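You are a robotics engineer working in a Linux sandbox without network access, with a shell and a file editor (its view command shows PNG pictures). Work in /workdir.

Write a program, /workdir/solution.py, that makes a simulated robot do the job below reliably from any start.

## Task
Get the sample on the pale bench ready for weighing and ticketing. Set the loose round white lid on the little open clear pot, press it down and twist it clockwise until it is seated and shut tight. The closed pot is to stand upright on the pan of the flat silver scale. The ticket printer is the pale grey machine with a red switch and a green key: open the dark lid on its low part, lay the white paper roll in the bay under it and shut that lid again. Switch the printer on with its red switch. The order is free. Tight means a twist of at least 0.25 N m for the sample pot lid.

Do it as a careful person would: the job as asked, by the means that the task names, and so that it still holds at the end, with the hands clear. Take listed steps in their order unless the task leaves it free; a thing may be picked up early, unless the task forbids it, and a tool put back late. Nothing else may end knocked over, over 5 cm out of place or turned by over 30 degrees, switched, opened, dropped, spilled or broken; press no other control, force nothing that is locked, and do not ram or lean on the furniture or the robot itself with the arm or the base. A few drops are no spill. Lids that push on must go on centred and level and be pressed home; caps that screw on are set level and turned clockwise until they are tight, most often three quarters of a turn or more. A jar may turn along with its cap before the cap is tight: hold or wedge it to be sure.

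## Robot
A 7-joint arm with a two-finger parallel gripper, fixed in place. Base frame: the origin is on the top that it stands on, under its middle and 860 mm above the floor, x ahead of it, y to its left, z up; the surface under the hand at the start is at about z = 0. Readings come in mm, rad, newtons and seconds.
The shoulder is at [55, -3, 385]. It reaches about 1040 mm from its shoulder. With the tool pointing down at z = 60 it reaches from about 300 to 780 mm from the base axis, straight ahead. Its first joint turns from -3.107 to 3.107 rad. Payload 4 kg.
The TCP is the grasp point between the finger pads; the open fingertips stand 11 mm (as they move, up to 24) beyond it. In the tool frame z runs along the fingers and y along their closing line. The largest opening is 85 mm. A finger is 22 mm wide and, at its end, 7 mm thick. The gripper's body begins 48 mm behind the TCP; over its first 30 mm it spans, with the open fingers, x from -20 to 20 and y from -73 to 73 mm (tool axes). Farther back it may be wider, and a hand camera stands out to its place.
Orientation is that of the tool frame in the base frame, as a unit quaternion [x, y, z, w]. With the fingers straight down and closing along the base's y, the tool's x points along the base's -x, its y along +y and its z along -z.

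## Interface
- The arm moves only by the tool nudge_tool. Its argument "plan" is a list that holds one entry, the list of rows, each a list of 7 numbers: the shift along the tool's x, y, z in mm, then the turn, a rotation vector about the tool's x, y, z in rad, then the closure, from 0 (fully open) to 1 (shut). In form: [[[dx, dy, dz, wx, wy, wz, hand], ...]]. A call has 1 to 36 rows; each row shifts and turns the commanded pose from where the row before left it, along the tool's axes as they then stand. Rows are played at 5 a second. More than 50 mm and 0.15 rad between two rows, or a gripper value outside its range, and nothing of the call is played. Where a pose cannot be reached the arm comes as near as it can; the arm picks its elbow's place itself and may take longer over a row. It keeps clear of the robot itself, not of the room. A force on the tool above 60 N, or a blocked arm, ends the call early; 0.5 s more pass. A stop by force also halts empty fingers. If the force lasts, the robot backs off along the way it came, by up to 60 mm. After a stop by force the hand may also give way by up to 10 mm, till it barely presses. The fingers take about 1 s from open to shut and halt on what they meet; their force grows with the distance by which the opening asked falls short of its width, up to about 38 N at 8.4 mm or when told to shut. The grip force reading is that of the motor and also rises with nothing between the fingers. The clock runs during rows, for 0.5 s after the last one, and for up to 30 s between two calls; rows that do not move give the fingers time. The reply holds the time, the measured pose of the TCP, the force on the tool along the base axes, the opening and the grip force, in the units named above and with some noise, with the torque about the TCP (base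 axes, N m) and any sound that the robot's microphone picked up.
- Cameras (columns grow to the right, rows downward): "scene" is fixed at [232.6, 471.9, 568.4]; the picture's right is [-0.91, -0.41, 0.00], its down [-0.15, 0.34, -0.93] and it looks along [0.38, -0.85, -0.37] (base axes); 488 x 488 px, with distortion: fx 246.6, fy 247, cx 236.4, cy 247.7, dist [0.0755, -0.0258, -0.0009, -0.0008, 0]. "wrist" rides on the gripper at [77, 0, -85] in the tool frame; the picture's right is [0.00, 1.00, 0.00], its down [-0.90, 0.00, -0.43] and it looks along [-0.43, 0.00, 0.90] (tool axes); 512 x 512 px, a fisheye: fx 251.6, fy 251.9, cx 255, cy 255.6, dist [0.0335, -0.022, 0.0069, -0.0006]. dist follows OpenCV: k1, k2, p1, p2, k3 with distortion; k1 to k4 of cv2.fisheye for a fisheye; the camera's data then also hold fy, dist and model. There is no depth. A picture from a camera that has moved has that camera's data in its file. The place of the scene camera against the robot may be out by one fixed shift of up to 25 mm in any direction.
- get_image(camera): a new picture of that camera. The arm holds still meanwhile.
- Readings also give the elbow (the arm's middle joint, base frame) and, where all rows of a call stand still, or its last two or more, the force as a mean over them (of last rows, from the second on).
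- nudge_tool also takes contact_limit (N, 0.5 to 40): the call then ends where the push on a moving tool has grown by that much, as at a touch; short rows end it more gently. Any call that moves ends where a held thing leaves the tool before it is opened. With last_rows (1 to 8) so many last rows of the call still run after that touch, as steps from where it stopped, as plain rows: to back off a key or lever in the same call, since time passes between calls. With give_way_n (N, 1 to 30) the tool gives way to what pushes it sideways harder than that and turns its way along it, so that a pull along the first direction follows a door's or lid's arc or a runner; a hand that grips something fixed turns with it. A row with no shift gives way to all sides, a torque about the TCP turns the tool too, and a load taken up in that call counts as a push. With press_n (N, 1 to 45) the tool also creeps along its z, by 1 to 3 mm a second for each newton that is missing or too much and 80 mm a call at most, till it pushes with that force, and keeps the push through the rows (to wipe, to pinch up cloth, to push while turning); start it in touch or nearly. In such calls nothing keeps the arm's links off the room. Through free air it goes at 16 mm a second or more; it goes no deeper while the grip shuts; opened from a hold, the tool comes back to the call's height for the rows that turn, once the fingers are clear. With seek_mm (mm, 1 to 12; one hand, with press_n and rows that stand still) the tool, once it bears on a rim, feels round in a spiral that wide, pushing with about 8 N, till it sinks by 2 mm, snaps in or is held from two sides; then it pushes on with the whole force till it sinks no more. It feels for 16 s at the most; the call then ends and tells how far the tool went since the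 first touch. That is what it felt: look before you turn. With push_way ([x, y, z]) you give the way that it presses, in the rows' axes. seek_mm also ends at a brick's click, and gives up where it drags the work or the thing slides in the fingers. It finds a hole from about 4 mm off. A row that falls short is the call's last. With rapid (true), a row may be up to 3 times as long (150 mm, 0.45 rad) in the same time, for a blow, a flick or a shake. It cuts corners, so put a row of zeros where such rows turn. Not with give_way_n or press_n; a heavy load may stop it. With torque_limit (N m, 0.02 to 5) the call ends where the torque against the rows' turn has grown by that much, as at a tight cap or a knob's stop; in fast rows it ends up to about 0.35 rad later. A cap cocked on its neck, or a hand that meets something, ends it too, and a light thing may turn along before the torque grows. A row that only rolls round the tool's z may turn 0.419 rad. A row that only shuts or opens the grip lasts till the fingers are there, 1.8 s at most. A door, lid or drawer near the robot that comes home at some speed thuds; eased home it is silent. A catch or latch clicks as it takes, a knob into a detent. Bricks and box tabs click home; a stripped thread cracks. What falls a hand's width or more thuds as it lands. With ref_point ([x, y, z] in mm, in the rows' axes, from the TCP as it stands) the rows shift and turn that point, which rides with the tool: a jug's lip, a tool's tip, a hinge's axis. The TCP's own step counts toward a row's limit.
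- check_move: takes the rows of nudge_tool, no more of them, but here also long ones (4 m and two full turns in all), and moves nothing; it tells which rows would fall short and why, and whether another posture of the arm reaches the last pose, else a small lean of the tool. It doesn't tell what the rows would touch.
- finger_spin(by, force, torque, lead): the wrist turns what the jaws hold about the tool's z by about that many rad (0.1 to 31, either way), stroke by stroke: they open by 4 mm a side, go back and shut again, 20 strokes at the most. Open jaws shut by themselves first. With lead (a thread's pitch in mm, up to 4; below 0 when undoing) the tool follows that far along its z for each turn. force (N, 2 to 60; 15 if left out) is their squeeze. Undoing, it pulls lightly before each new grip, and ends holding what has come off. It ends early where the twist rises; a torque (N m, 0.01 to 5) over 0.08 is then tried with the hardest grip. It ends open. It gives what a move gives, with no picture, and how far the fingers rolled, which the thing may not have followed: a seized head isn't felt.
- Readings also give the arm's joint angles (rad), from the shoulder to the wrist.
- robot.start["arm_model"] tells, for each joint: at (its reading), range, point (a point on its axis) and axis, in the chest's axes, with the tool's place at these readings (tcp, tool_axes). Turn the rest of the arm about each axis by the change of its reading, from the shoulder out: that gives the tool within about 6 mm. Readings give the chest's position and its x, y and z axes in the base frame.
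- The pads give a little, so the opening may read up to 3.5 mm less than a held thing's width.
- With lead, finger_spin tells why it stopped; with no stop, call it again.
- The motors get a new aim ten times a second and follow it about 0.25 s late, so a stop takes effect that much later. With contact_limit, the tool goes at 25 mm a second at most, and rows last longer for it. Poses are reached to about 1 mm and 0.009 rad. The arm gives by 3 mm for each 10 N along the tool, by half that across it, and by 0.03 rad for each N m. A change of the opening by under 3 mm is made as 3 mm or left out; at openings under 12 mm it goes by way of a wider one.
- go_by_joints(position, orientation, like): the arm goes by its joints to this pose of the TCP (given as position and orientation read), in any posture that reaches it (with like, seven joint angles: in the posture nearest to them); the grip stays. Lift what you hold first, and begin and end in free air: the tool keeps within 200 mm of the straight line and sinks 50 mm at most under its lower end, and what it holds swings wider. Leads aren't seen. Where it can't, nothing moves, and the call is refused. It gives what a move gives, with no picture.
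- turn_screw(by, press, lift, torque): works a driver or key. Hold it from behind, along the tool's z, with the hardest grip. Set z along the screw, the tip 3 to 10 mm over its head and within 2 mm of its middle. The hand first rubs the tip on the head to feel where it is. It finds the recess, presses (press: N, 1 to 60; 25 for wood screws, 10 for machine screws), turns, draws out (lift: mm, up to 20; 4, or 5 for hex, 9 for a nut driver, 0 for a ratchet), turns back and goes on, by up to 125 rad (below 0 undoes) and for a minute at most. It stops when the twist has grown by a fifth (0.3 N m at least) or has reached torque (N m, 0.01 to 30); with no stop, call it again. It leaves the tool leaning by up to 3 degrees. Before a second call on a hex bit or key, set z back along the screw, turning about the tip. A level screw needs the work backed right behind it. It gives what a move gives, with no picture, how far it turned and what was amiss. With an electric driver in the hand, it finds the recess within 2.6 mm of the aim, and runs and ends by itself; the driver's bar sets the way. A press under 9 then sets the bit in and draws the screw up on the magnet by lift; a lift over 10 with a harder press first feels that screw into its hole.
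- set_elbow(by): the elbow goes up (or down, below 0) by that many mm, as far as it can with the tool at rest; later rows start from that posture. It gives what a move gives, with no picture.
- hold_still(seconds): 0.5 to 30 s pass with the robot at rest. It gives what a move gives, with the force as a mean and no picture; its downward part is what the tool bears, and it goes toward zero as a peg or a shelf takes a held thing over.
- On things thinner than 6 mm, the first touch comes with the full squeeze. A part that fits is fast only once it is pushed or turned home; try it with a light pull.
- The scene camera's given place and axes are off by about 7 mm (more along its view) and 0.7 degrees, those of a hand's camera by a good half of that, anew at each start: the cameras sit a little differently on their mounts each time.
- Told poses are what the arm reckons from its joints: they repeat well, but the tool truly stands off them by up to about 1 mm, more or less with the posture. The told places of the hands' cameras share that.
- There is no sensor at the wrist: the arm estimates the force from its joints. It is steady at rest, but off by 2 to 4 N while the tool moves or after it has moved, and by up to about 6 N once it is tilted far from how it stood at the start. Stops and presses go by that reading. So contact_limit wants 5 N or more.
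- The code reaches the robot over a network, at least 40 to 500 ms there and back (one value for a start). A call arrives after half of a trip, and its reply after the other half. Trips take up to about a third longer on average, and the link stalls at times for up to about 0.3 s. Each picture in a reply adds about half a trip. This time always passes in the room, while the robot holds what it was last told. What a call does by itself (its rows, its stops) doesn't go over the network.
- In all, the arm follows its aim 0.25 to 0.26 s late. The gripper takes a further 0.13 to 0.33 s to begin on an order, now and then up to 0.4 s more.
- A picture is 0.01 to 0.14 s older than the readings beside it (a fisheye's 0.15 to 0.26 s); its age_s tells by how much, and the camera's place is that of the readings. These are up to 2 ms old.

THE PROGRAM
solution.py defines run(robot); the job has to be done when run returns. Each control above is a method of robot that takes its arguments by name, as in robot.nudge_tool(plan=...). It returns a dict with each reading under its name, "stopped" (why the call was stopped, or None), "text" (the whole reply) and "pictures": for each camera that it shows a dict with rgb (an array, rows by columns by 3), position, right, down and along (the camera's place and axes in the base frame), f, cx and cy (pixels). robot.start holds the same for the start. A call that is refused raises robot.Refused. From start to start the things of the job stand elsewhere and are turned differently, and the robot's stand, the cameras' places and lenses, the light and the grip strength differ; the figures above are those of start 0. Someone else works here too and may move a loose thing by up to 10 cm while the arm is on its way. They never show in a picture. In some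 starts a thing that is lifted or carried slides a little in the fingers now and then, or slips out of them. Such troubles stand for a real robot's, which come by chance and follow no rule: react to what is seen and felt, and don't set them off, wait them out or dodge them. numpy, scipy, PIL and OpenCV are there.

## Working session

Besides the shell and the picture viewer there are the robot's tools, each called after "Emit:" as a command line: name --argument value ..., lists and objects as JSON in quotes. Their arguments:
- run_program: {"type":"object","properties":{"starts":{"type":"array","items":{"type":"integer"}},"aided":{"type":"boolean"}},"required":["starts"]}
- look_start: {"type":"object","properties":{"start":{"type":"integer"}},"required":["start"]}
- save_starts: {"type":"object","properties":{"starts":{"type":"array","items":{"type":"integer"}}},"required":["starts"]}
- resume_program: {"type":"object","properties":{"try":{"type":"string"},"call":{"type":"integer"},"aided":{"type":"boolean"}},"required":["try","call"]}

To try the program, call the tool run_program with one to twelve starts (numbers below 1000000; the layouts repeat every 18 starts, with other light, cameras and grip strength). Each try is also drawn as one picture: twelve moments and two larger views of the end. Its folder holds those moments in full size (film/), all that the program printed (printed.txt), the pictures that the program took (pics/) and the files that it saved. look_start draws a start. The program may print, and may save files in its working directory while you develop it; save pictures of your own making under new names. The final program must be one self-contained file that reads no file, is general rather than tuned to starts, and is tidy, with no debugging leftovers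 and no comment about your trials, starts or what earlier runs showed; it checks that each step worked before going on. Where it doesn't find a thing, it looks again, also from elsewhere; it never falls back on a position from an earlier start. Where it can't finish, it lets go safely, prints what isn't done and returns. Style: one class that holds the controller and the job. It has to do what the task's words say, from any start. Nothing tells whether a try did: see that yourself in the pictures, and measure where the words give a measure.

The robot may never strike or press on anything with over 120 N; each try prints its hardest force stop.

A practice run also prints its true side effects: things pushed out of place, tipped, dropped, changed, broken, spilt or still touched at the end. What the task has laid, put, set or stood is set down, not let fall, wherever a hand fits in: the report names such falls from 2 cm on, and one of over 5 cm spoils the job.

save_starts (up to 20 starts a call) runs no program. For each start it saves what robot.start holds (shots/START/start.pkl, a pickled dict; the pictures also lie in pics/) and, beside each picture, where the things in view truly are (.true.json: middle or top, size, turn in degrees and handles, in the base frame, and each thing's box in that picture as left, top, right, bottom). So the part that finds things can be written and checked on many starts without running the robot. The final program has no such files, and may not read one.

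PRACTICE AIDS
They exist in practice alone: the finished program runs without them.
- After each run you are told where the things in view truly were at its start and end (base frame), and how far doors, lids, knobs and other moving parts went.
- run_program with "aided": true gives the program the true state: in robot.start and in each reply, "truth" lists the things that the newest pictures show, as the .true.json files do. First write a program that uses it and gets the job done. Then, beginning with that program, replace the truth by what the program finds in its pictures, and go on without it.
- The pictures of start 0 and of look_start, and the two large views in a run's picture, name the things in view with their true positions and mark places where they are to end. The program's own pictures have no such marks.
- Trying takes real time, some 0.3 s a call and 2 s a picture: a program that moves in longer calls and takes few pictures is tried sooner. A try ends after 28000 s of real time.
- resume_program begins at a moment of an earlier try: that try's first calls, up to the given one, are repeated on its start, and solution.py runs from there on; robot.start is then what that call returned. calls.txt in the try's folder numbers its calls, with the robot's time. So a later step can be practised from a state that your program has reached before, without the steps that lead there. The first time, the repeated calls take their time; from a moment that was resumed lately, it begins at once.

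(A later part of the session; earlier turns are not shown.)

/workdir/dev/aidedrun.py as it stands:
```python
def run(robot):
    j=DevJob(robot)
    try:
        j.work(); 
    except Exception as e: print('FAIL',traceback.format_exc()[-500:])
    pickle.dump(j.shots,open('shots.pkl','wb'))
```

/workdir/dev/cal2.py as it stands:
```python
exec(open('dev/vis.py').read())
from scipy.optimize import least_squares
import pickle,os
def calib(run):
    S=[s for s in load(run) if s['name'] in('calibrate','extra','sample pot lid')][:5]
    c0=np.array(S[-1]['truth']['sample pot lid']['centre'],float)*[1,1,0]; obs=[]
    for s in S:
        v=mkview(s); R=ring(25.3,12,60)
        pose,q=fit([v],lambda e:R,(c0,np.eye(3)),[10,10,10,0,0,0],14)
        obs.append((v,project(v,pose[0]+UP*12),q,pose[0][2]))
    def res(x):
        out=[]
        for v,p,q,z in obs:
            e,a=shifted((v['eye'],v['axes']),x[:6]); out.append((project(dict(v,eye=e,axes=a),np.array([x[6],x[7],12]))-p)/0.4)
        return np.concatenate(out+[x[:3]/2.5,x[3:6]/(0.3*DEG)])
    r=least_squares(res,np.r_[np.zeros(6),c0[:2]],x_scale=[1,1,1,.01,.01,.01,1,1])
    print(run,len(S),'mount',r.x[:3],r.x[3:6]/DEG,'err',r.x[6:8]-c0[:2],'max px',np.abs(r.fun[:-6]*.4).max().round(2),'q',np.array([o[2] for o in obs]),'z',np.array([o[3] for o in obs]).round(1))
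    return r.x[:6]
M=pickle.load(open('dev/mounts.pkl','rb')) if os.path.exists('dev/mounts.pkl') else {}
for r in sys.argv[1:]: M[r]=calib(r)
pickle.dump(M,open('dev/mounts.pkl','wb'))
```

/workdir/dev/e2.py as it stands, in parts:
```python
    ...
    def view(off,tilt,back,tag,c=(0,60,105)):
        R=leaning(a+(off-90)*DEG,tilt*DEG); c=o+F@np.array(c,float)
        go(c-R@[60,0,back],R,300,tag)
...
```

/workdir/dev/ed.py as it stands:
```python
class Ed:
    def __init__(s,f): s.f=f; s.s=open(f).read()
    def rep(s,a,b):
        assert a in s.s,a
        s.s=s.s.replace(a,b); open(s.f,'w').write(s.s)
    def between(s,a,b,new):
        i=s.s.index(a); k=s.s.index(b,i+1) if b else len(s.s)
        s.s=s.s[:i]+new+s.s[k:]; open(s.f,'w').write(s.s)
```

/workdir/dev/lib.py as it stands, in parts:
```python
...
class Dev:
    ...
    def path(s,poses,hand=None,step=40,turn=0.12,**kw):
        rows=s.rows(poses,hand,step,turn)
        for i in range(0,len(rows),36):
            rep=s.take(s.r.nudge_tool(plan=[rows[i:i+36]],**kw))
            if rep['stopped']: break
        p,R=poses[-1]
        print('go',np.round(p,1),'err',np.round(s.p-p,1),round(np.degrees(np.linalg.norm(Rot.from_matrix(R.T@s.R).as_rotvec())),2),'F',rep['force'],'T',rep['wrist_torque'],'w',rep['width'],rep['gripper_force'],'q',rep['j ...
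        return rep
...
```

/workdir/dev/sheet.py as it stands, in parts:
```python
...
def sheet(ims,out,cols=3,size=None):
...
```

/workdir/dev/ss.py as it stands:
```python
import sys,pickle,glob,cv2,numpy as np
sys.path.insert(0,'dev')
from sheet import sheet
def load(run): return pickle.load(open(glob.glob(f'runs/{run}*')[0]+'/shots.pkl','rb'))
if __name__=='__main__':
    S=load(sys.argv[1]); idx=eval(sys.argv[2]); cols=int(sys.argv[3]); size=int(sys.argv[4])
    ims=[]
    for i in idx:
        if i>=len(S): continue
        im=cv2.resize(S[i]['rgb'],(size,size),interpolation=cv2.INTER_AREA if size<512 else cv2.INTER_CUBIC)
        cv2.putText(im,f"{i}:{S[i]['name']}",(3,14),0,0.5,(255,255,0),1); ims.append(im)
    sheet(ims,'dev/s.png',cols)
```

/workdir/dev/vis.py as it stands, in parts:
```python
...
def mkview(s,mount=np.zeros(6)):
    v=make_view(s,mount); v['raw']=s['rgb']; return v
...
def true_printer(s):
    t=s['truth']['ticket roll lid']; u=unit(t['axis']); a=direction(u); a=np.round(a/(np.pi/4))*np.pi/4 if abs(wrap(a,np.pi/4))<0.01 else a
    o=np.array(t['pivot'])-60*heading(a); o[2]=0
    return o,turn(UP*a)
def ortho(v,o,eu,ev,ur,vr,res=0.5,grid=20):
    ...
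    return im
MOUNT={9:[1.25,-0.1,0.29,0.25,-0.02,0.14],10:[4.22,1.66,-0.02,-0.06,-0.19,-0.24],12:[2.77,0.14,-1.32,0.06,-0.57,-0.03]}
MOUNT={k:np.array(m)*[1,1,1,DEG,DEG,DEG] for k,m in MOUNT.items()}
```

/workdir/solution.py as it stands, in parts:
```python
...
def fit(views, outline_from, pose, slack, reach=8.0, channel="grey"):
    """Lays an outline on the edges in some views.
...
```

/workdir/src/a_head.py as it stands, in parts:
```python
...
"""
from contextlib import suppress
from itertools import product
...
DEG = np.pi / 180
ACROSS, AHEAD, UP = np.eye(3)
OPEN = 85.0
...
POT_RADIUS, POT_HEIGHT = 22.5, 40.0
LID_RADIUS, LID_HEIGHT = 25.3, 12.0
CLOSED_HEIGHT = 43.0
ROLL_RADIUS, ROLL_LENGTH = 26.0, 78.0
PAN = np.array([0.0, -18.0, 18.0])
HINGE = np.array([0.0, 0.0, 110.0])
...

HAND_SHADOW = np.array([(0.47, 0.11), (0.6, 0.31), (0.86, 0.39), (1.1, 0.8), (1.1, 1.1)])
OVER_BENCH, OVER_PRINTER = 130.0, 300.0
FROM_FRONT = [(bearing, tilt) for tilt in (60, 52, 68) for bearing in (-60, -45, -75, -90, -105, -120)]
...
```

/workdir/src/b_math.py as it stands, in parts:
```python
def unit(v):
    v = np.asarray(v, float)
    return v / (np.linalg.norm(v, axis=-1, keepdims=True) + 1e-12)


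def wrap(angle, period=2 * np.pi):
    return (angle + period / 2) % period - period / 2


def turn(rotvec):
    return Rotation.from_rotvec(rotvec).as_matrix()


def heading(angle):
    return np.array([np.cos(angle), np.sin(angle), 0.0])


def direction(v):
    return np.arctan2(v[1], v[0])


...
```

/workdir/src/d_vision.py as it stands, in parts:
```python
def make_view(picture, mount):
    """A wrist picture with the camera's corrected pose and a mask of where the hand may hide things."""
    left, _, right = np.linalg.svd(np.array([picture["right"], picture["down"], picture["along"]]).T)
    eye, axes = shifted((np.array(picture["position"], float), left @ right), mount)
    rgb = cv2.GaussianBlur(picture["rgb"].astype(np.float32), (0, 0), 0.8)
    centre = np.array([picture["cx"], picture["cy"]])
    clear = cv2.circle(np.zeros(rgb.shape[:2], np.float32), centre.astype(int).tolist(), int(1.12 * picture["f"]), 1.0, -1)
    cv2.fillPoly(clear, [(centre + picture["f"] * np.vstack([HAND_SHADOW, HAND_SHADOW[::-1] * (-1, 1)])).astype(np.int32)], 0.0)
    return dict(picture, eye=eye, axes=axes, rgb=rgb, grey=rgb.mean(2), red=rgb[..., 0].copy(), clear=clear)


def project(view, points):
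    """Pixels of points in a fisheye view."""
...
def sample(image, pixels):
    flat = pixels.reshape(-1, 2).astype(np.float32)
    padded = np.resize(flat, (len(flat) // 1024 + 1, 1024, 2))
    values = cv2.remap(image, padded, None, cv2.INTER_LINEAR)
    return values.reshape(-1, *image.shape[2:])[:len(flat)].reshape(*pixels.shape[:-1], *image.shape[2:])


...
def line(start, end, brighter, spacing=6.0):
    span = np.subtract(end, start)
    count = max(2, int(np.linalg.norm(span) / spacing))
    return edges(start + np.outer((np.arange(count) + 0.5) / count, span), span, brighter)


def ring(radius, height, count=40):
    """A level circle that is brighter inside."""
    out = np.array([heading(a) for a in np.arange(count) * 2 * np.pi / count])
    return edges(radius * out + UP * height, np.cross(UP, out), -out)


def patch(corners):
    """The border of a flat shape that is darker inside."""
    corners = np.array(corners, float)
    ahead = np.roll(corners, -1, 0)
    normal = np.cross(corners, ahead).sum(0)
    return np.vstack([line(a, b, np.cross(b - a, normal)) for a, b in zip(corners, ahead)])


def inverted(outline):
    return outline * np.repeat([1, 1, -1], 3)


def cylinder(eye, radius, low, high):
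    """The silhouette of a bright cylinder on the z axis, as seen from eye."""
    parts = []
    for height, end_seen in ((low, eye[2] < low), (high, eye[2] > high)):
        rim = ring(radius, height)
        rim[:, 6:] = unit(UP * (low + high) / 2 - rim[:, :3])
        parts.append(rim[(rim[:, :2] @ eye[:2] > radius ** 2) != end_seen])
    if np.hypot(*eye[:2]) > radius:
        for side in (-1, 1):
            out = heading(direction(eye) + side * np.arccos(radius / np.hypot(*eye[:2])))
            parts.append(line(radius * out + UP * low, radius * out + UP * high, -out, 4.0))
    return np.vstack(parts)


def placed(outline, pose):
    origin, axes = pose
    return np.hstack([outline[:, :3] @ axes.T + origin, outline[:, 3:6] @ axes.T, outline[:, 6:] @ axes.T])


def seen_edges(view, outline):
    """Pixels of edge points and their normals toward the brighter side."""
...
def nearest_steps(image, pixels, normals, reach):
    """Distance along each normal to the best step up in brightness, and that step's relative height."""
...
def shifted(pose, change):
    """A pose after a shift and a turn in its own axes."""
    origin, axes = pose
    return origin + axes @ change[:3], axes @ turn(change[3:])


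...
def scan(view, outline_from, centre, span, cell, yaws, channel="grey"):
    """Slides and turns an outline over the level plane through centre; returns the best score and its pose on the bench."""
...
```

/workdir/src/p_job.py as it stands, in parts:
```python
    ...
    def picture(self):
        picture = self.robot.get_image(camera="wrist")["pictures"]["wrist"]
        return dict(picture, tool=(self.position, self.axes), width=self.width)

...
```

```bash
cd /workdir; sed -i 's/25\.3, 12\.0/25.2, 12.0/' src/a_head.py; python3 - <<'EOF'
import sys; sys.path.insert(0,'dev')
from ed import Ed
e=Ed('dev/cal2.py'); e.rep('25.3','25.2'); e.rep("q,pose[0][2]))","q,np.linalg.norm(pose[0]+UP*12-v['eye'])))")
e.rep("out.append((project(dict(v,eye=e,axes=a),np.array([x[6],x[7],12]))-p)/0.4)","c=np.array([x[6],x[7],12]); out+=[(project(dict(v,eye=e,axes=a),c)-p)/0.4,[(np.linalg.norm(c-e)-z)/1.2]]")
e.rep(",'z',np.array([o[3] for o in obs]).round(1)","")
e.rep(",'q',np.array([o[2] for o in obs])","")
x=Ed('dev/vis.py'); x.between('MOUNT={9',None,'''import pickle
MOUNT=pickle.load(open('dev/mounts.pkl','rb'))
def truth(s,name):
    if name=='printer': return true_printer(s)
    t=s['truth'][{'pot':'sample pot','lid':'sample pot lid','closed pot':'sample pot','roll':'ticket roll','scale':'check scale'}[name]]
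    c=np.array(t['centre'],float)
    if name=='roll': return c,turn(UP*t['yaw']*DEG)
    c[2]=round(c[2]-t['size'][2]/2)
    return c,turn(UP*(t['yaw']*DEG+np.pi)) if name=='scale' else np.eye(3)
''')
EOF
python3 dev/cal2.py 012_start9 012_start10 012_start12 020_start12 020_start13 020_start14 021_start30 021_start19 021_start21 021_start23 021_start26 | tail -6
cat > dev/t3.py <<'EOF'
exec(open('dev/vis.py').read())
ims=[]
for r in ('021_start19','021_start23','020_start13'):
    s=[s for s in load(r) if s['name']=='scale'][0]; v=mkview(s,MOUNT[r]); o,F=truth(s,'scale')
    ims.append(ortho(v,o+UP*18,F[:,0],F[:,1],(-110,110),(-130,130),0.5))
sheet(ims,'dev/s.png',3)
EOF
python3 dev/t3.py
```

```text
020_start14 5 mount [-0.82 -0.4  -0.18] [-0.01 -0.07  0.04] err [0.21 0.63] max px 0.37
021_start30 5 mount [-2.61  0.32 -0.14] [-0.12 -0.25  0.16] err [0.8  0.03] max px 0.45
021_start19 5 mount [3.75 2.43 0.24] [-0.45  0.01  0.13] err [-0.11 -0.  ] max px 0.36
021_start21 5 mount [ 3.49  2.41 -2.03] [-0.25  0.13 -0.1 ] err [ 0.03 -0.16] max px 0.62
021_start23 5 mount [ 0.34 -1.83  3.21] [-0.22  0.23  0.21] err [-0.04 -0.15] max px 0.64
021_start26 5 mount [-2.21 -1.31 -3.36] [-0.21 -0.06 -0.16] err [-0.1 -0.4] max px 0.34
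```

View /workdir/dev/s.png

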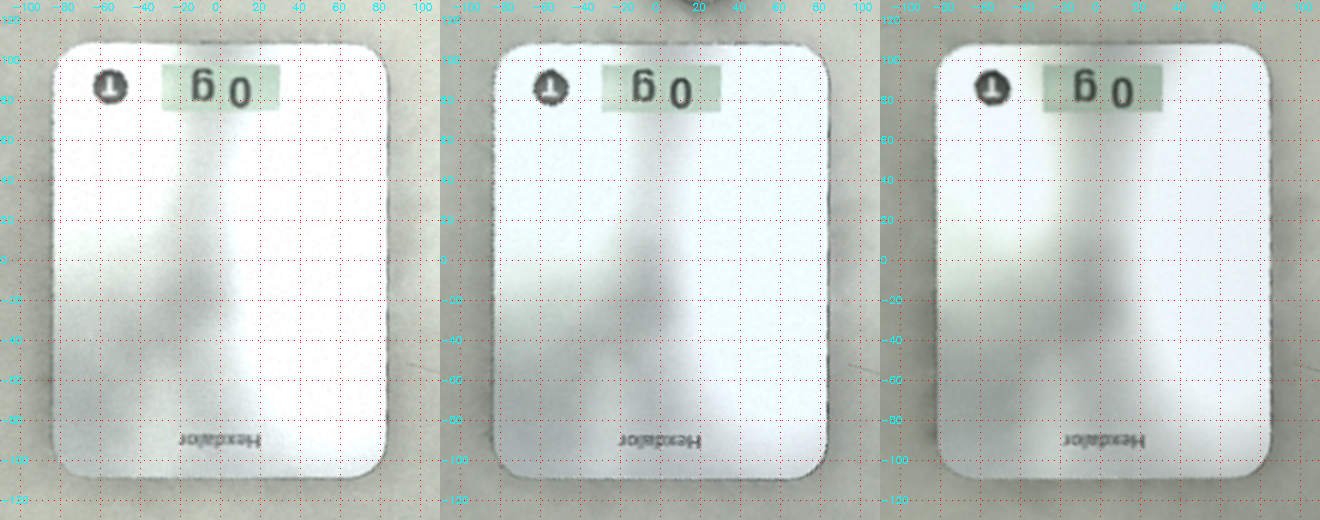

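```bash
cd /workdir; cat > src/e_things.py <<'EOF'


def lid_outline(eye, base=0.0):
    return ring(LID_RADIUS, base + LID_HEIGHT)


def closed_outline(eye):
    return lid_outline(eye, CLOSED_HEIGHT - LID_HEIGHT)


def pot_outline(eye):
    return inverted(cylinder(eye, POT_RADIUS, 0.0, POT_HEIGHT))


def roll_outline(eye):
    middle, axes = UP * ROLL_RADIUS, turn(AHEAD * np.pi / 2)
    return placed(cylinder((eye - middle) @ axes, ROLL_RADIUS, -ROLL_LENGTH / 2, ROLL_LENGTH / 2), (middle, axes))


def scale_outline(eye):
    top = [(x, y, PAN[2]) for x, y in ((83.5, -95), (83.5, 95), (70, 108.5), (-70, 108.5), (-83.5, 95), (-83.5, -95), (-70, -108.5), (70, -108.5))]
    display = [(x, y, PAN[2]) for x, y in ((-30, 74), (30, 74), (30, 97), (-30, 97))]
    button = placed(ring(8.5, PAN[2], 16), (np.array([-55.0, 86.0, 1.0]), np.eye(3)))
    return np.vstack([inverted(patch(top))[::2], patch(display), inverted(button)])


def flap_outline(eye):
    """The dark lid of the printer, shut, with its tab."""
    return patch([(x, y, 111) for x, y in ((-63, 0), (64.5, 0), (64.5, 117), (25, 117), (25, 145), (-25, 145), (-25, 117), (-63, 117))])


Look = namedtuple("Look", "outline height cell tile yaws channel")
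LOOKS = {"lid": Look(lid_outline, LID_HEIGHT, 2.5, 200, [0], "grey"),
         "closed pot": Look(closed_outline, CLOSED_HEIGHT, 2.5, 200, [0], "grey"),
         "pot": Look(pot_outline, POT_HEIGHT / 2, 2.5, 150, [0], "red"),
         "roll": Look(roll_outline, ROLL_RADIUS, 3.0, 200, range(0, 180, 10), "grey"),
         "scale": Look(scale_outline, PAN[2], 5.0, 1000, range(0, 360, 5), "grey"),
         "printer": Look(flap_outline, 111.0, 5.0, 1000, range(0, 360, 5), "grey")}


def sightings(name, view, centre, span):
    """The likeliest poses of a thing within a square of the bench, with their scores."""
    look = LOOKS[name]
    count = int(np.ceil(span / look.tile))
    steps = (np.arange(count) - (count - 1) / 2) * span / count
    tiles = [np.array([centre[0] + x, centre[1] + y, look.height]) for x, y in product(steps, steps)]
    found = [scan(view, look.outline, tile, span / count + 2 * look.cell, look.cell, np.multiply(look.yaws, DEG), look.channel) for tile in tiles]
    results = []
    for score, pose in sorted(found, key=lambda item: -item[0])[:3]:
        if score > 0.2:
            slack = [6, 6, 0, 0, 0, 0.1 * (len(look.yaws) > 1)]
            reach = max(2.5, 2 * look.cell * view["f"] / np.linalg.norm(pose[0] - view["eye"]))
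            pose, support = fit([view], look.outline, pose, slack, reach, look.channel)
            results.append((score, support, pose))
    return results
EOF
sed -i 's/^from contextlib/from collections import namedtuple\nfrom contextlib/' src/a_head.py
cat > dev/t4.py <<'EOF'
exec(open('dev/vis.py').read())
import time
for name in sys.argv[1].split(','):
  t0=time.time()
  for r in sys.argv[2:]:
    S=load(r); V=[s for s in S if s['name']=='survey'][:6]; T=truth(V[-1],name); good=[];bad=[]
    for s in V:
        v=mkview(s)
        for sc,su,p in sightings(name,v,v['eye'],1000):
            e=np.linalg.norm((p[0]-T[0])[:2]); a=wrap(direction(p[1][:,0])-direction(T[1][:,0]),np.pi if name=='roll' else 2*np.pi)/DEG
            (good if e<25 and abs(a)<20 else bad).append((round(sc*100),round(su*100),round(e)))
    print(name,r[4:],'good',sorted(good)[::-1][:4],'bad',sorted(bad)[::-1][:3])
  print('%.1f s'%((time.time()-t0)/len(sys.argv[2:])))
EOF
python3 dev/t4.py lid,pot,roll,scale,printer 021_start30 021_start19 021_start21 021_start23 021_start26
```

```text
lid start30 good [(92, 100, 4), (91, 100, 5), (88, 100, 7)] bad [(84, 85, 752), (83, 68, 839), (77, 55, 695)]
lid start19 good [(90, 100, 9), (89, 100, 13), (82, 100, 9)] bad [(76, 62, 709), (76, 50, 739), (74, 28, 964)]
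lid start21 good [(91, 100, 5), (89, 100, 7), (86, 100, 5)] bad [(77, 65, 963), (77, 65, 703), (74, 60, 532)]
lid start23 good [(89, 100, 12), (85, 100, 6), (82, 100, 6)] bad [(78, 57, 711), (76, 62, 966), (76, 62, 966)]
lid start26 good [(90, 100, 4), (89, 100, 2), (79, 100, 6)] bad [(82, 72, 1127), (80, 48, 853), (79, 68, 1238)]
0.9 s
pot start30 good [(88, 100, 4), (87, 93, 4), (87, 90, 2)] bad [(86, 58, 661), (81, 58, 795), (81, 57, 506)]
pot start19 good [(87, 100, 14), (87, 97, 9), (82, 95, 8)] bad [(87, 43, 724), (85, 53, 613), (78, 47, 573)]
pot start21 good [(67, 75, 5), (65, 60, 4)] bad [(85, 52, 803), (77, 58, 669), (77, 52, 664)]
pot start23 good [(87, 100, 16), (86, 100, 10), (82, 100, 5), (78, 100, 10)] bad [(88, 63, 549), (78, 55, 436), (77, 58, 553)]
pot start26 good [(86, 97, 4), (85, 93, 4), (85, 92, 2)] bad [(86, 57, 809), (83, 50, 890), (79, 38, 745)]
1.2 s
roll start30 good [(74, 47, 17), (63, 54, 4)] bad [(81, 67, 387), (81, 54, 720), (80, 54, 947)]
roll start19 good [(73, 64, 9)] bad [(93, 63, 689), (83, 65, 550), (81, 67, 550)]
roll start21 good [] bad [(93, 60, 783), (84, 68, 638), (83, 69, 638)]
roll start23 good [(76, 85, 8), (71, 67, 7)] bad [(93, 65, 903), (85, 67, 720), (85, 64, 719)]
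roll start26 good [(63, 65, 1), (57, 44, 14)] bad [(80, 54, 1423), (80, 47, 1245), (79, 64, 1184)]
6.5 s
scale start30 good [(90, 98, 3), (77, 99, 4)] bad [(57, 31, 434), (54, 35, 691), (47, 27, 836)]
scale start19 good [(79, 86, 8), (67, 97, 8)] bad [(50, 36, 430), (47, 28, 412), (45, 37, 1022)]
scale start21 good [(76, 87, 5), (67, 97, 6)] bad [(50, 32, 408), (47, 36, 905), (44, 37, 725)]
scale start23 good [(80, 69, 7), (61, 84, 5)] bad [(48, 35, 409), (47, 44, 741), (46, 37, 907)]
scale start26 good [(80, 89, 4), (66, 91, 3)] bad [(57, 59, 638), (57, 44, 703), (44, 36, 871)]
2.6 s
printer start30 good [] bad [(71, 46, 222), (65, 46, 498), (64, 28, 598)]
printer start19 good [(87, 76, 8), (86, 74, 6)] bad [(66, 29, 304), (64, 36, 884), (64, 32, 802)]
printer start21 good [(89, 74, 5), (88, 78, 9)] bad [(64, 33, 744), (63, 36, 1070), (63, 28, 308)]
printer start23 good [(88, 70, 3), (87, 80, 5)] bad [(68, 39, 434), (66, 55, 1064), (64, 46, 758)]
printer start26 good [(84, 74, 3), (64, 84, 8)] bad [(72, 45, 471), (69, 38, 322), (60, 37, 742)]
2.9 s
```

```bash
cd /workdir; cat > dev/t3.py <<'EOF'
exec(open('dev/vis.py').read())
name=sys.argv[1]; kinds=sys.argv[2].split(','); half=float(sys.argv[3]); ims=[]
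for r in sys.argv[4:]:
    S=load(r); T0=[s for s in S if s['name']=='survey'][-1]; n=0
    for s in S:
        if s['name'] not in kinds: continue
        v=mkview(s,MOUNT.get(r,np.zeros(6))); T=truth(T0 if s['name']=='survey' else s,name); c=T[0]*[1,1,name!='roll']; look=LOOKS[name]
        px=project(v,c+UP*look.height); d=np.linalg.norm(v['eye']-c)
        if s['name']=='survey' and (sample(v['clear'],px[None])[0]<1 or d>680): continue
        h=half*250/d; M=np.float32([[h/100,0,px[0]-h],[0,h/100,px[1]-h]])
        im=cv2.warpAffine(v['raw'],M,(200,200),flags=cv2.INTER_CUBIC|cv2.WARP_INVERSE_MAP)
        for p in project(v,placed(look.outline((v['eye']-c)@T[1]),(c,T[1]))[::3,:3]):
            q=((p-px+h)*100/h).round().astype(int)
            if 0<=q.min() and q.max()<200: im[q[1],q[0]]=(255,0,0)
        ims.append(im)
sheet(ims[:32],'dev/s.png',8)
EOF
python3 dev/t3.py roll survey,roll 80 021_start30 021_start19 021_start21 021_start23 021_start26 020_start13 020_start14
```

```text
(no output)
```

View /workdir/dev/s.png

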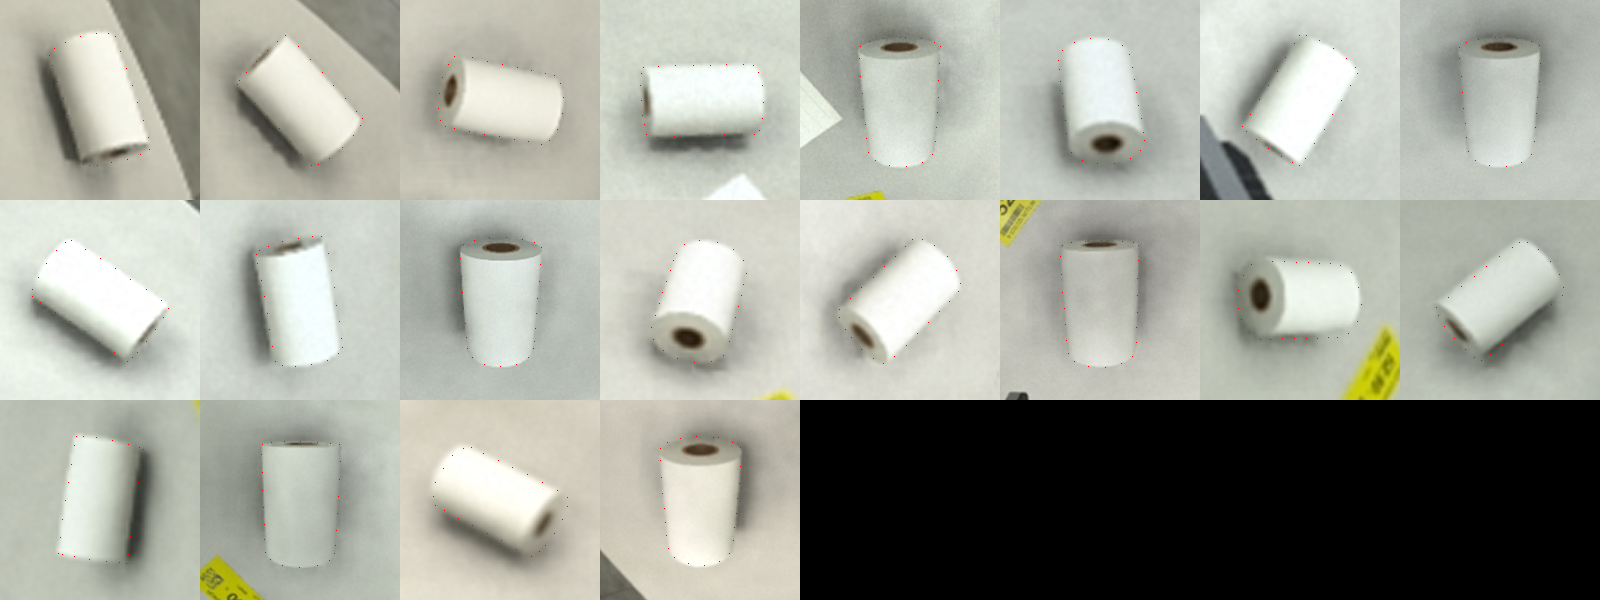

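```bash
cd /workdir; cat > dev/t.py <<'EOF'
from ed import Ed
v=Ed('src/d_vision.py')
v.between('def cylinder(eye','def placed','''def cylinder(eye, radius, low, high, ends):
    """The outline of a bright cylinder on the z axis as seen from eye, with the end that shows or without it."""
    parts = []
    for height, end_seen in ((low, eye[2] < low), (high, eye[2] > high)):
        rim = ring(radius, height)
        rim[:, 6:] = unit(UP * (low + high) / 2 - rim[:, :3])
        parts.append(rim[(rim[:, :2] @ eye[:2] > radius ** 2) != (ends and end_seen)])
    if np.hypot(*eye[:2]) > radius:
        for side in (-1, 1):
            out = heading(direction(eye) + side * np.arccos(radius / np.hypot(*eye[:2])))
            parts.append(line(radius * out + UP * low, radius * out + UP * high, -out, 4.0))
    return np.vstack(parts)


''')
v.rep('''    cv2.fillPoly(clear, [(centre + picture["f"] * np.vstack([HAND_SHADOW, HAND_SHADOW[::-1] * (-1, 1)])).astype(np.int32)], 0.0)
''','''    gap = 0.27 * picture["width"] / OPEN
    hand = np.array([(gap, 0.55), (gap, 0.11), (0.47, 0.11), (0.6, 0.31), (0.86, 0.39), (1.1, 0.8), (1.1, 1.1)])
    cv2.fillPoly(clear, [(centre + picture["f"] * np.vstack([hand, hand[::-1] * (-1, 1)])).astype(np.int32)], 0.0)
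''')
h=Ed('src/a_head.py'); h.between('HAND_SHADOW','OVER_BENCH, OVER','')
h.rep('ROLL_RADIUS, ROLL_LENGTH = 26.0, 78.0','ROLL_RADIUS, ROLL_LENGTH, CORE_RADIUS = 26.0, 78.0, 11.5')
e=Ed('src/e_things.py')
e.rep('0.0, POT_HEIGHT))','0.0, POT_HEIGHT, True))')
e.between('def roll_outline','def scale_outline','''def roll_outline(eye):
    """The bright mantle of the roll, lying along x, and the dark core in the end that shows."""
    middle, axes, half = UP * ROLL_RADIUS, turn(AHEAD * np.pi / 2), ROLL_LENGTH / 2
    eye = (eye - middle) @ axes
    parts = [cylinder(eye, ROLL_RADIUS, -half, half, False)]
    if abs(eye[2]) - half > 0.25 * np.hypot(*eye[:2]):
        parts.append(inverted(ring(CORE_RADIUS, half * np.sign(eye[2]), 16)))
    return placed(np.vstack(parts), (middle, axes))


''')
EOF
PYTHONPATH=dev python3 dev/t.py; python3 dev/t4.py roll,printer 021_start30 021_start19 021_start21 021_start23 021_start26
cat > dev/t5.py <<'EOF'
exec(open('dev/vis.py').read())
ims=[]
for r,k in (('021_start19',0),('021_start26',-1)):
    s=[s for s in load(r) if s['name']=='look_at_printer'][k]; v=mkview(s,MOUNT[r]); o,F=truth(s,'printer')
    ims.append(cv2.resize(v['raw'][10:330,60:460],None,fx=1.75,fy=1.75,interpolation=cv2.INTER_CUBIC))
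    ims.append(ortho(v,o+F[:,1]*134,F[:,0],UP,(-80,200),(-14,210),0.4))
sheet(ims,'dev/s.png',2)
EOF
python3 dev/t5.py
```

```text
roll start30 good [(77, 67, 4), (75, 87, 6), (62, 86, 5), (62, 86, 4)] bad [(73, 39, 511), (68, 58, 389), (67, 50, 910)]
roll start19 good [(70, 85, 9), (65, 80, 15)] bad [(90, 63, 689), (75, 46, 415), (65, 50, 821)]
roll start21 good [(71, 67, 3), (53, 83, 8)] bad [(91, 63, 782), (75, 38, 512), (72, 88, 827)]
roll start23 good [(73, 86, 6), (67, 89, 3)] bad [(90, 79, 901), (73, 40, 607), (65, 61, 639)]
roll start26 good [(77, 74, 1), (70, 72, 5)] bad [(79, 64, 1184), (77, 82, 1299), (77, 60, 933)]
7.5 s
printer start30 good [(89, 77, 5)] bad [(71, 46, 222), (64, 28, 598), (63, 57, 751)]
printer start19 good [(87, 76, 8), (86, 74, 6)] bad [(66, 29, 304), (64, 36, 884), (64, 32, 802)]
printer start21 good [(89, 74, 5), (88, 78, 9)] bad [(64, 33, 744), (63, 36, 1070), (63, 28, 308)]
printer start23 good [(88, 70, 3), (87, 80, 5)] bad [(68, 39, 434), (66, 55, 1064), (64, 46, 758)]
printer start26 good [(84, 74, 3), (64, 84, 8)] bad [(72, 45, 471), (69, 38, 322), (60, 37, 742)]
3.1 s
```

View /workdir/dev/s.png

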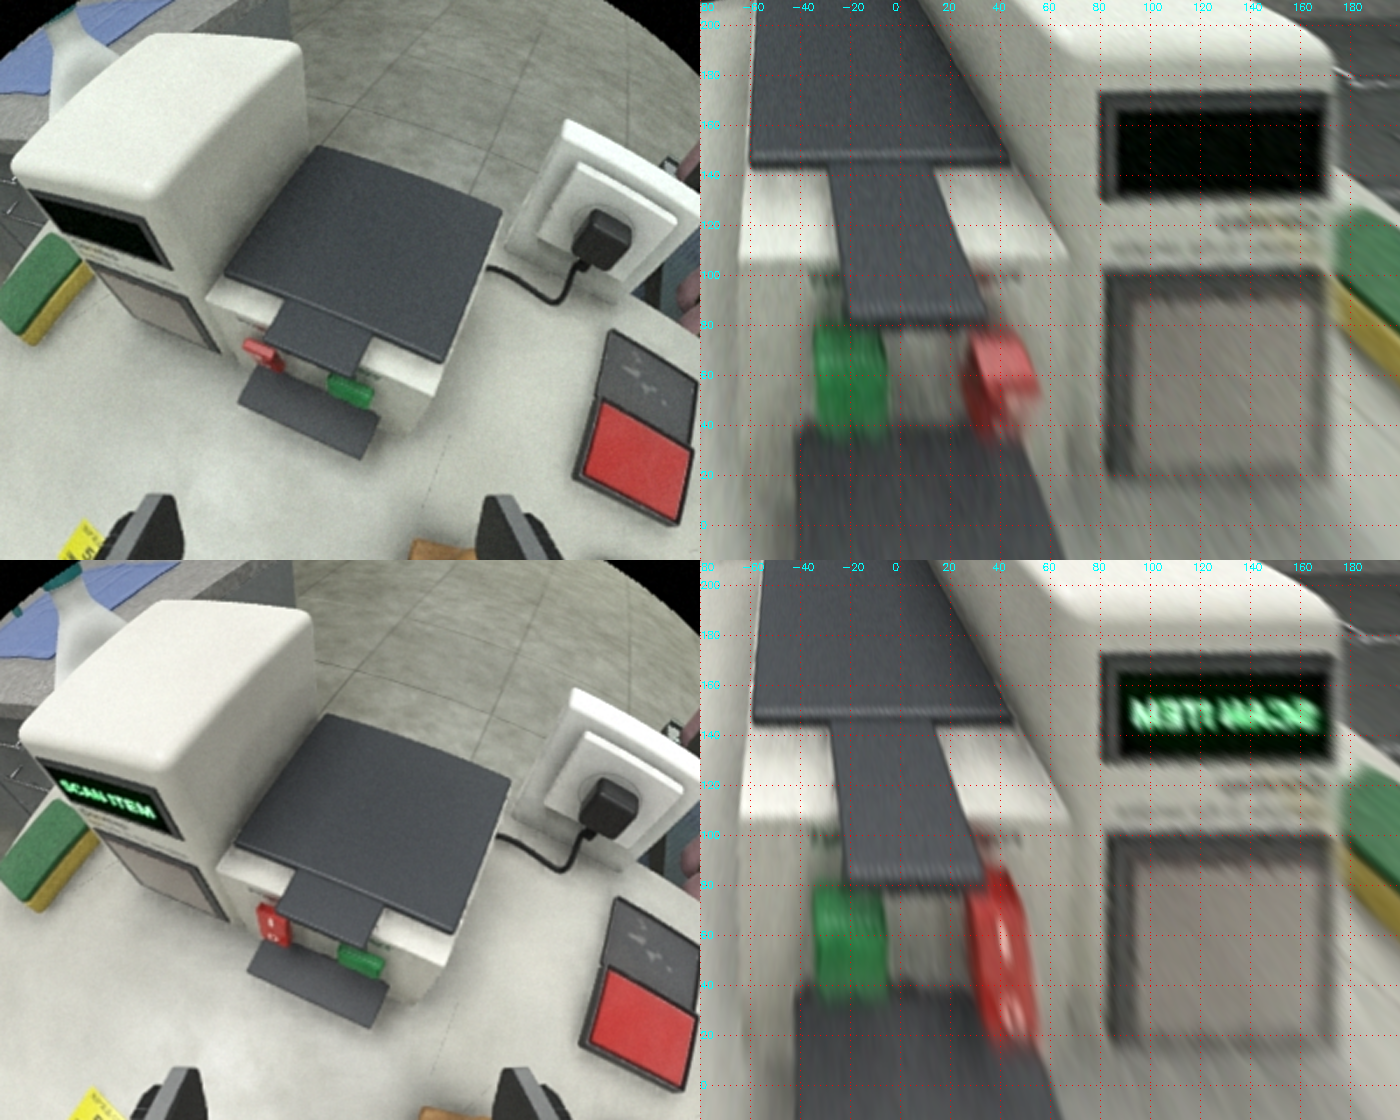

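```bash
cd /workdir; cat > dev/t.py <<'EOF'
from ed import Ed
v=Ed('src/d_vision.py')
v.rep('''def inverted(''','''def slab(eye, corners, low, high):
    """The silhouette of a dark level plate."""
    near, far = (high, low) if eye[2] > high else (low, high)
    outline = patch([(x, y, near) for x, y in corners])
    outline[((eye - outline[:, :3]) * outline[:, 6:]).sum(1) > 0, 2] = far
    return outline


def inverted(''')
e=Ed('src/e_things.py')
e.between('def flap_outline','Look = ','''def flap_outline(eye, degrees=0.0):
    """The printer's dark lid with its tab, opened by so many degrees."""
    axes = turn(ACROSS * degrees * DEG)
    corners = ((-63, 0), (64.5, 0), (64.5, 117), (25, 117), (25, 145), (-25, 145), (-25, 117), (-63, 117))
    return placed(slab((eye - HINGE) @ axes, corners, -2.5, 2.5), (HINGE, axes))


def front_outline(eye):
    """The printer's display, scanner window and ticket tray."""
    frames = [patch([(81, 134.5, low), (171, 134.5, low), (171, 134.5, high), (81, 134.5, high)]) for low, high in ((129, 172), (17, 100))]
    return np.vstack(frames + [slab(eye, ((-44, 134), (47, 134), (47, 166), (-44, 166)), 33, 36)])


''')
e.s+='''

def colour(view, points):
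    """The median colour at some points."""
    return np.median(sample(view["rgb"], project(view, points)), axis=0)


def flap_angle(view, pose):
    """How many degrees the printer's lid stands open."""
    eye = (view["eye"] - pose[0]) @ pose[1]

    def contrast(degrees):
        pixels, normals = seen_edges(view, placed(flap_outline(eye, degrees), pose))
        gaps, heights = nearest_steps(view["grey"], pixels, normals, 1.5)
        return np.mean(np.minimum(heights, 0.2) * np.exp(-gaps ** 2 / 4) * sample(view["clear"], pixels))

    return max(np.arange(-2.0, 110.0), key=contrast)


def printer_near(view, pose):
    """The printer's pose close to a given one, its lid's angle and how well they suit the picture."""
    slack = (8, 8, 0, 0, 0, 0.05)
    pose, _ = fit([view], front_outline, pose, slack, 10.0)
    angle = flap_angle(view, pose)
    pose, support = fit([view], lambda eye: np.vstack([front_outline(eye), flap_outline(eye, angle)]), pose, slack, 4.0)
    return support, pose, flap_angle(view, pose)
'''
open(e.f,'w').write(e.s)
EOF
PYTHONPATH=dev python3 dev/t.py
cat > dev/t5.py <<'EOF'
exec(open('dev/vis.py').read())
rng=np.random.default_rng(0); acc={}
for r in ('021_start30','021_start19','021_start21','021_start23','021_start26','020_start13','020_start14'):
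    out=[]
    for s in load(r):
        if s['name']!='look_at_printer': continue
        v=mkview(s,MOUNT[r]); T=truth(s,'printer'); a=s['truth']['ticket roll lid']['now']
        su,p,ang=printer_near(v,shifted(T,rng.normal(size=6)*[5,5,0,0,0,0.02]))
        c=T[0]+T[1]@(20,100,0); d=(p[0]+p[1]@(20,100,0)-c)@T[1]
        out.append('%d/%d s%d (%.1f %.1f %.1f)'%(ang,a,su*100,d[0],d[1],wrap(direction(p[1][:,0])-direction(T[1][:,0]))/DEG))
        eye=(v['eye']-T[0])@T[1]
        for nm,O in (('front',front_outline(eye)),('flap',flap_outline(eye,a))):
            if nm=='flap' and a>2: continue
            W=placed(O,T); px,n=seen_edges(v,W); g,h=nearest_steps(v['grey'],px,n,2.5); k=((project(v,W[:,:3]+W[:,6:])-px)*n).sum(1)
            for o,gg,hh,kk in zip(O,g,h,k):
                ax=np.abs(o[6:]).argmax(); acc.setdefault((nm,'xyz'[ax],round(o[ax],1),round(o[2]) if ax<2 and abs(o[5])<.5 else -1,int(np.sign(o[6+ax]))),[]).append((gg/kk*np.sign(o[6+ax]),hh))
    print(r[4:],' | '.join(out[:5]))
for k,x in acc.items():
    x=np.array(x); print(k,len(x),np.percentile(x[:,0],[25,50,75]).round(1),np.median(x[:,1]).round(2))
EOF
python3 dev/t5.py
```

```text
start30 -1/0 s77 (0.1 -1.0 0.0) | 104/104 s85 (-0.3 -0.5 -0.0)
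start19 -1/0 s79 (0.6 -0.8 -0.3) | 105/104 s83 (0.6 -0.8 -0.3) | 105/104 s79 (1.7 -1.2 -0.2) | -1/0 s77 (0.7 -0.4 -0.1) | -1/0 s77 (0.9 -0.4 -0.1)
start21 -1/0 s75 (1.5 -1.4 -0.4) | 104/104 s84 (0.9 -0.2 -0.4) | 105/104 s81 (1.0 -1.0 -0.3) | -1/0 s74 (0.5 -1.3 -0.2) | -1/0 s75 (0.2 -1.7 -0.2)
start23 -1/0 s74 (0.8 -1.2 -0.3) | 105/104 s77 (1.2 -1.4 -0.2) | 105/104 s78 (1.0 -1.9 -0.2) | -1/0 s74 (0.4 -1.1 -0.1) | -1/0 s77 (0.6 -0.6 -0.1)
start26 -1/0 s74 (0.2 -0.9 -0.2) | 104/104 s79 (0.5 -1.2 -0.3) | 105/104 s76 (0.6 -1.7 -0.2) | -1/0 s76 (0.5 -1.2 -0.2) | -1/0 s79 (0.8 -0.8 -0.2)
start13 -1/0 s86 (1.3 -1.3 0.2) | 105/105 s89 (1.5 1.2 0.1) | 104/105 s80 (1.3 -0.4 0.1) | 104/105 s80 (1.6 -0.4 0.1) | 105/105 s92 (1.2 0.5 0.2)
start14 -1/0 s84 (1.1 -0.2 0.1) | 105/104 s90 (0.8 0.6 -0.0) | 104/104 s82 (1.2 -0.4 -0.0) | 104/105 s82 (1.0 -0.2 0.0) | 105/105 s90 (1.6 0.1 -0.1)
('front', 'z', np.float64(129.0), -1, -1) 660 [0.2 1.5 3.1] 0.45
('front', 'x', np.float64(171.0), -1, 1) 880 [-1.3  0.8  2.6] 0.21
('front', 'z', np.float64(172.0), -1, 1) 660 [1. 2. 3.] 0.31
('front', 'x', np.float64(81.0), -1, -1) 880 [-1.8 -0.7  0.5] 0.29
('front', 'z', np.float64(17.0), -1, -1) 660 [-4.3 -2.7 -0.3] 0.08
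('front', 'z', np.float64(100.0), -1, 1) 660 [1.8 3.1 4.6] 0.28
('front', 'y', np.float64(134.0), 36, -1) 660 [-1.6 -0.9  0. ] 0.16
('front', 'x', np.float64(47.0), 36, 1) 220 [0.7 1.1 1.4] 0.19
('front', 'y', np.float64(166.0), 33, 1) 600 [-1.1 -0.8 -0.3] 0.18
('front', 'x', np.float64(-44.0), 33, -1) 200 [0.7 1.  1.4] 0.14
('flap', 'y', np.float64(0.0), 112, -1) 567 [1.  1.6 2. ] 0.21
('flap', 'x', np.float64(64.5), 112, 1) 513 [0.1 0.6 1. ] 0.14
('flap', 'y', np.float64(117.0), 108, 1) 324 [-0.2  0.2  0.6] 0.3
('flap', 'x', np.float64(25.0), 112, 1) 108 [-0.8 -0.4  0. ] 0.22
('flap', 'y', np.float64(145.0), 108, 1) 216 [-0.7 -0.2  0.2] 0.15
('flap', 'x', np.float64(-25.0), 108, -1) 108 [-0.4  0.1  0.6] 0.19
('flap', 'x', np.float64(-63.0), 112, -1) 513 [0.1 0.5 1.1] 0.26
('front', 'y', np.float64(166.0), 36, 1) 60 [-0.4 -0.3 -0.1] 0.18
('front', 'x', np.float64(-44.0), 36, -1) 20 [1.4 1.9 2.2] 0.15
```

```bash
cd /workdir && ls src dev && wc -l src/*.py dev/aidedbase.py dev/aidedrun.py && cat src/a_head.py src/b_math.py
```

```text
dev:
aidedbase.py
aidedrun.py
cal.py
cal2.py
crop.py
devjob.py
e1.py
e2.py
e3.py
e4.py
e5.py
ed.py
g1.py
g2.py
g3.py
kin.py
lay.py
lib.py
m_scene0.png
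m_scene1.png
m_scene2.png
m_wrist0.png
m_wrist1.png
m_wrist2.png
mk.sh
mont.py
mounts.pkl
rep.py
s.png
sheet.py
ss.py
summ.py
t.py
t1.py
t2.py
t3.py
t4.py
t5.py
vis.py

src:
a_head.py
b_math.py
d_vision.py
e_things.py
m_motion.py
p_job.py
   36 src/a_head.py
   64 src/b_math.py
  180 src/d_vision.py
   94 src/e_things.py
  169 src/m_motion.py
  370 src/p_job.py
   56 dev/aidedbase.py
    6 dev/aidedrun.py
  975 total
"""Loads the ticket printer and switches it on, caps the sample pot and stands it on the scale.

Lengths are in mm and angles in rad. A pose is a pair (position, rotation matrix). The bench top is z = 0.
The printer's own frame lies on the bench under the middle of its lid's hinge, with x along the hinge toward
the tall part and y toward the front. The scale's y points to its display.
"""
from collections import namedtuple
from contextlib import suppress
from itertools import product

import cv2
import numpy as np
from scipy import ndimage
from scipy.spatial.transform import Rotation

DEG = np.pi / 180
ACROSS, AHEAD, UP = np.eye(3)
OPEN = 85.0
STILL = [0.0] * 6
TIGHT, FULL_PRESS = 0.25, 54.0

POT_RADIUS, POT_HEIGHT = 22.5, 40.0
LID_RADIUS, LID_HEIGHT = 25.2, 12.0
CLOSED_HEIGHT = 43.0
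ROLL_RADIUS, ROLL_LENGTH, CORE_RADIUS = 26.0, 78.0, 11.5
PAN = np.array([0.0, -18.0, 18.0])
HINGE = np.array([0.0, 0.0, 110.0])
BAY = np.array([2.0, 55.0, 35.0])
SWITCH = np.array([34.0, 142.0, 82.0])
BULK = {"printer": [((-66, -5, 0), (190, 146, 113)), ((68, -5, 0), (190, 138, 190)), ((-45, 130, 0), (48, 166, 37))],
        "scale": [((-85, -110, 0), (85, 110, 22))],
        "pot": [((-23, -23, 0), (23, 23, 40))]}

OVER_BENCH, OVER_PRINTER = 130.0, 300.0
FROM_FRONT = [(bearing, tilt) for tilt in (60, 52, 68) for bearing in (-60, -45, -75, -90, -105, -120)]
FROM_SIDE = [(bearing, tilt) for tilt in (55, 47, 63) for bearing in (-20, -30, -10)]

def unit(v):
    v = np.asarray(v, float)
    return v / (np.linalg.norm(v, axis=-1, keepdims=True) + 1e-12)


def wrap(angle, period=2 * np.pi):
    return (angle + period / 2) % period - period / 2


def turn(rotvec):
    return Rotation.from_rotvec(rotvec).as_matrix()


def heading(angle):
    return np.array([np.cos(angle), np.sin(angle), 0.0])


def direction(v):
    return np.arctan2(v[1], v[0])


def tool_axes(yaw, lean=(0.0, 0.0)):
    """Fingers down with the camera toward yaw, then swung so that they point off by the vector lean."""
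    return turn([lean[1], -lean[0], 0.0]) @ turn(UP * yaw) @ np.diag([1.0, -1.0, -1.0])


def leaning(yaw, tilt):
    """Fingers tilted toward yaw, with the camera on the upper side."""
    return tool_axes(yaw, tilt * heading(yaw))


def yaw_and_lean(axes):
    lean = unit(axes[:2, 2]) * np.arccos(np.clip(-axes[2, 2], -1, 1))
    return direction(turn([-lean[1], lean[0], 0.0]) @ axes[:, 0]), lean


def tip_length(width):
    """How far the fingertips stand beyond the TCP at this opening."""
    return np.sqrt(57.5 ** 2 - (width / 2 - 5.5) ** 2) - 33.0


def strain(joints):
    """How far the wrist's two rolling joints are turned."""
    return max(abs(joints[4]), abs(joints[6]))


def hand_points(width):
    """Corners of the fingers, knuckles, body and camera in the tool's frame."""
    half, tip = width / 2, tip_length(width)
    corners = [(11, half, tip), (11, half + 8, tip), (9, half + 14, tip - 8), (9, half + 14, tip - 26), (14, half + 32, tip - 48),
               (20, 70, -80), (34, 34, -110), (34, 34, -170), (34, 34, -240)]
    camera = [(95, y, z) for y in (-45, 0, 45) for z in (-75, -100)]
    return np.array([(a * x, b * y, z) for x, y, z in corners for a in (-1, 1) for b in (-1, 1)] + camera, float)


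def round_hinge(along, radius, degrees):
    """A point of the printer's frame on the arc of its lid."""
    return HINGE + turn(ACROSS * degrees * DEG) @ (along, radius, 0.0)


def check(condition, trouble):
    if not condition:
        raise RuntimeError(trouble)
```

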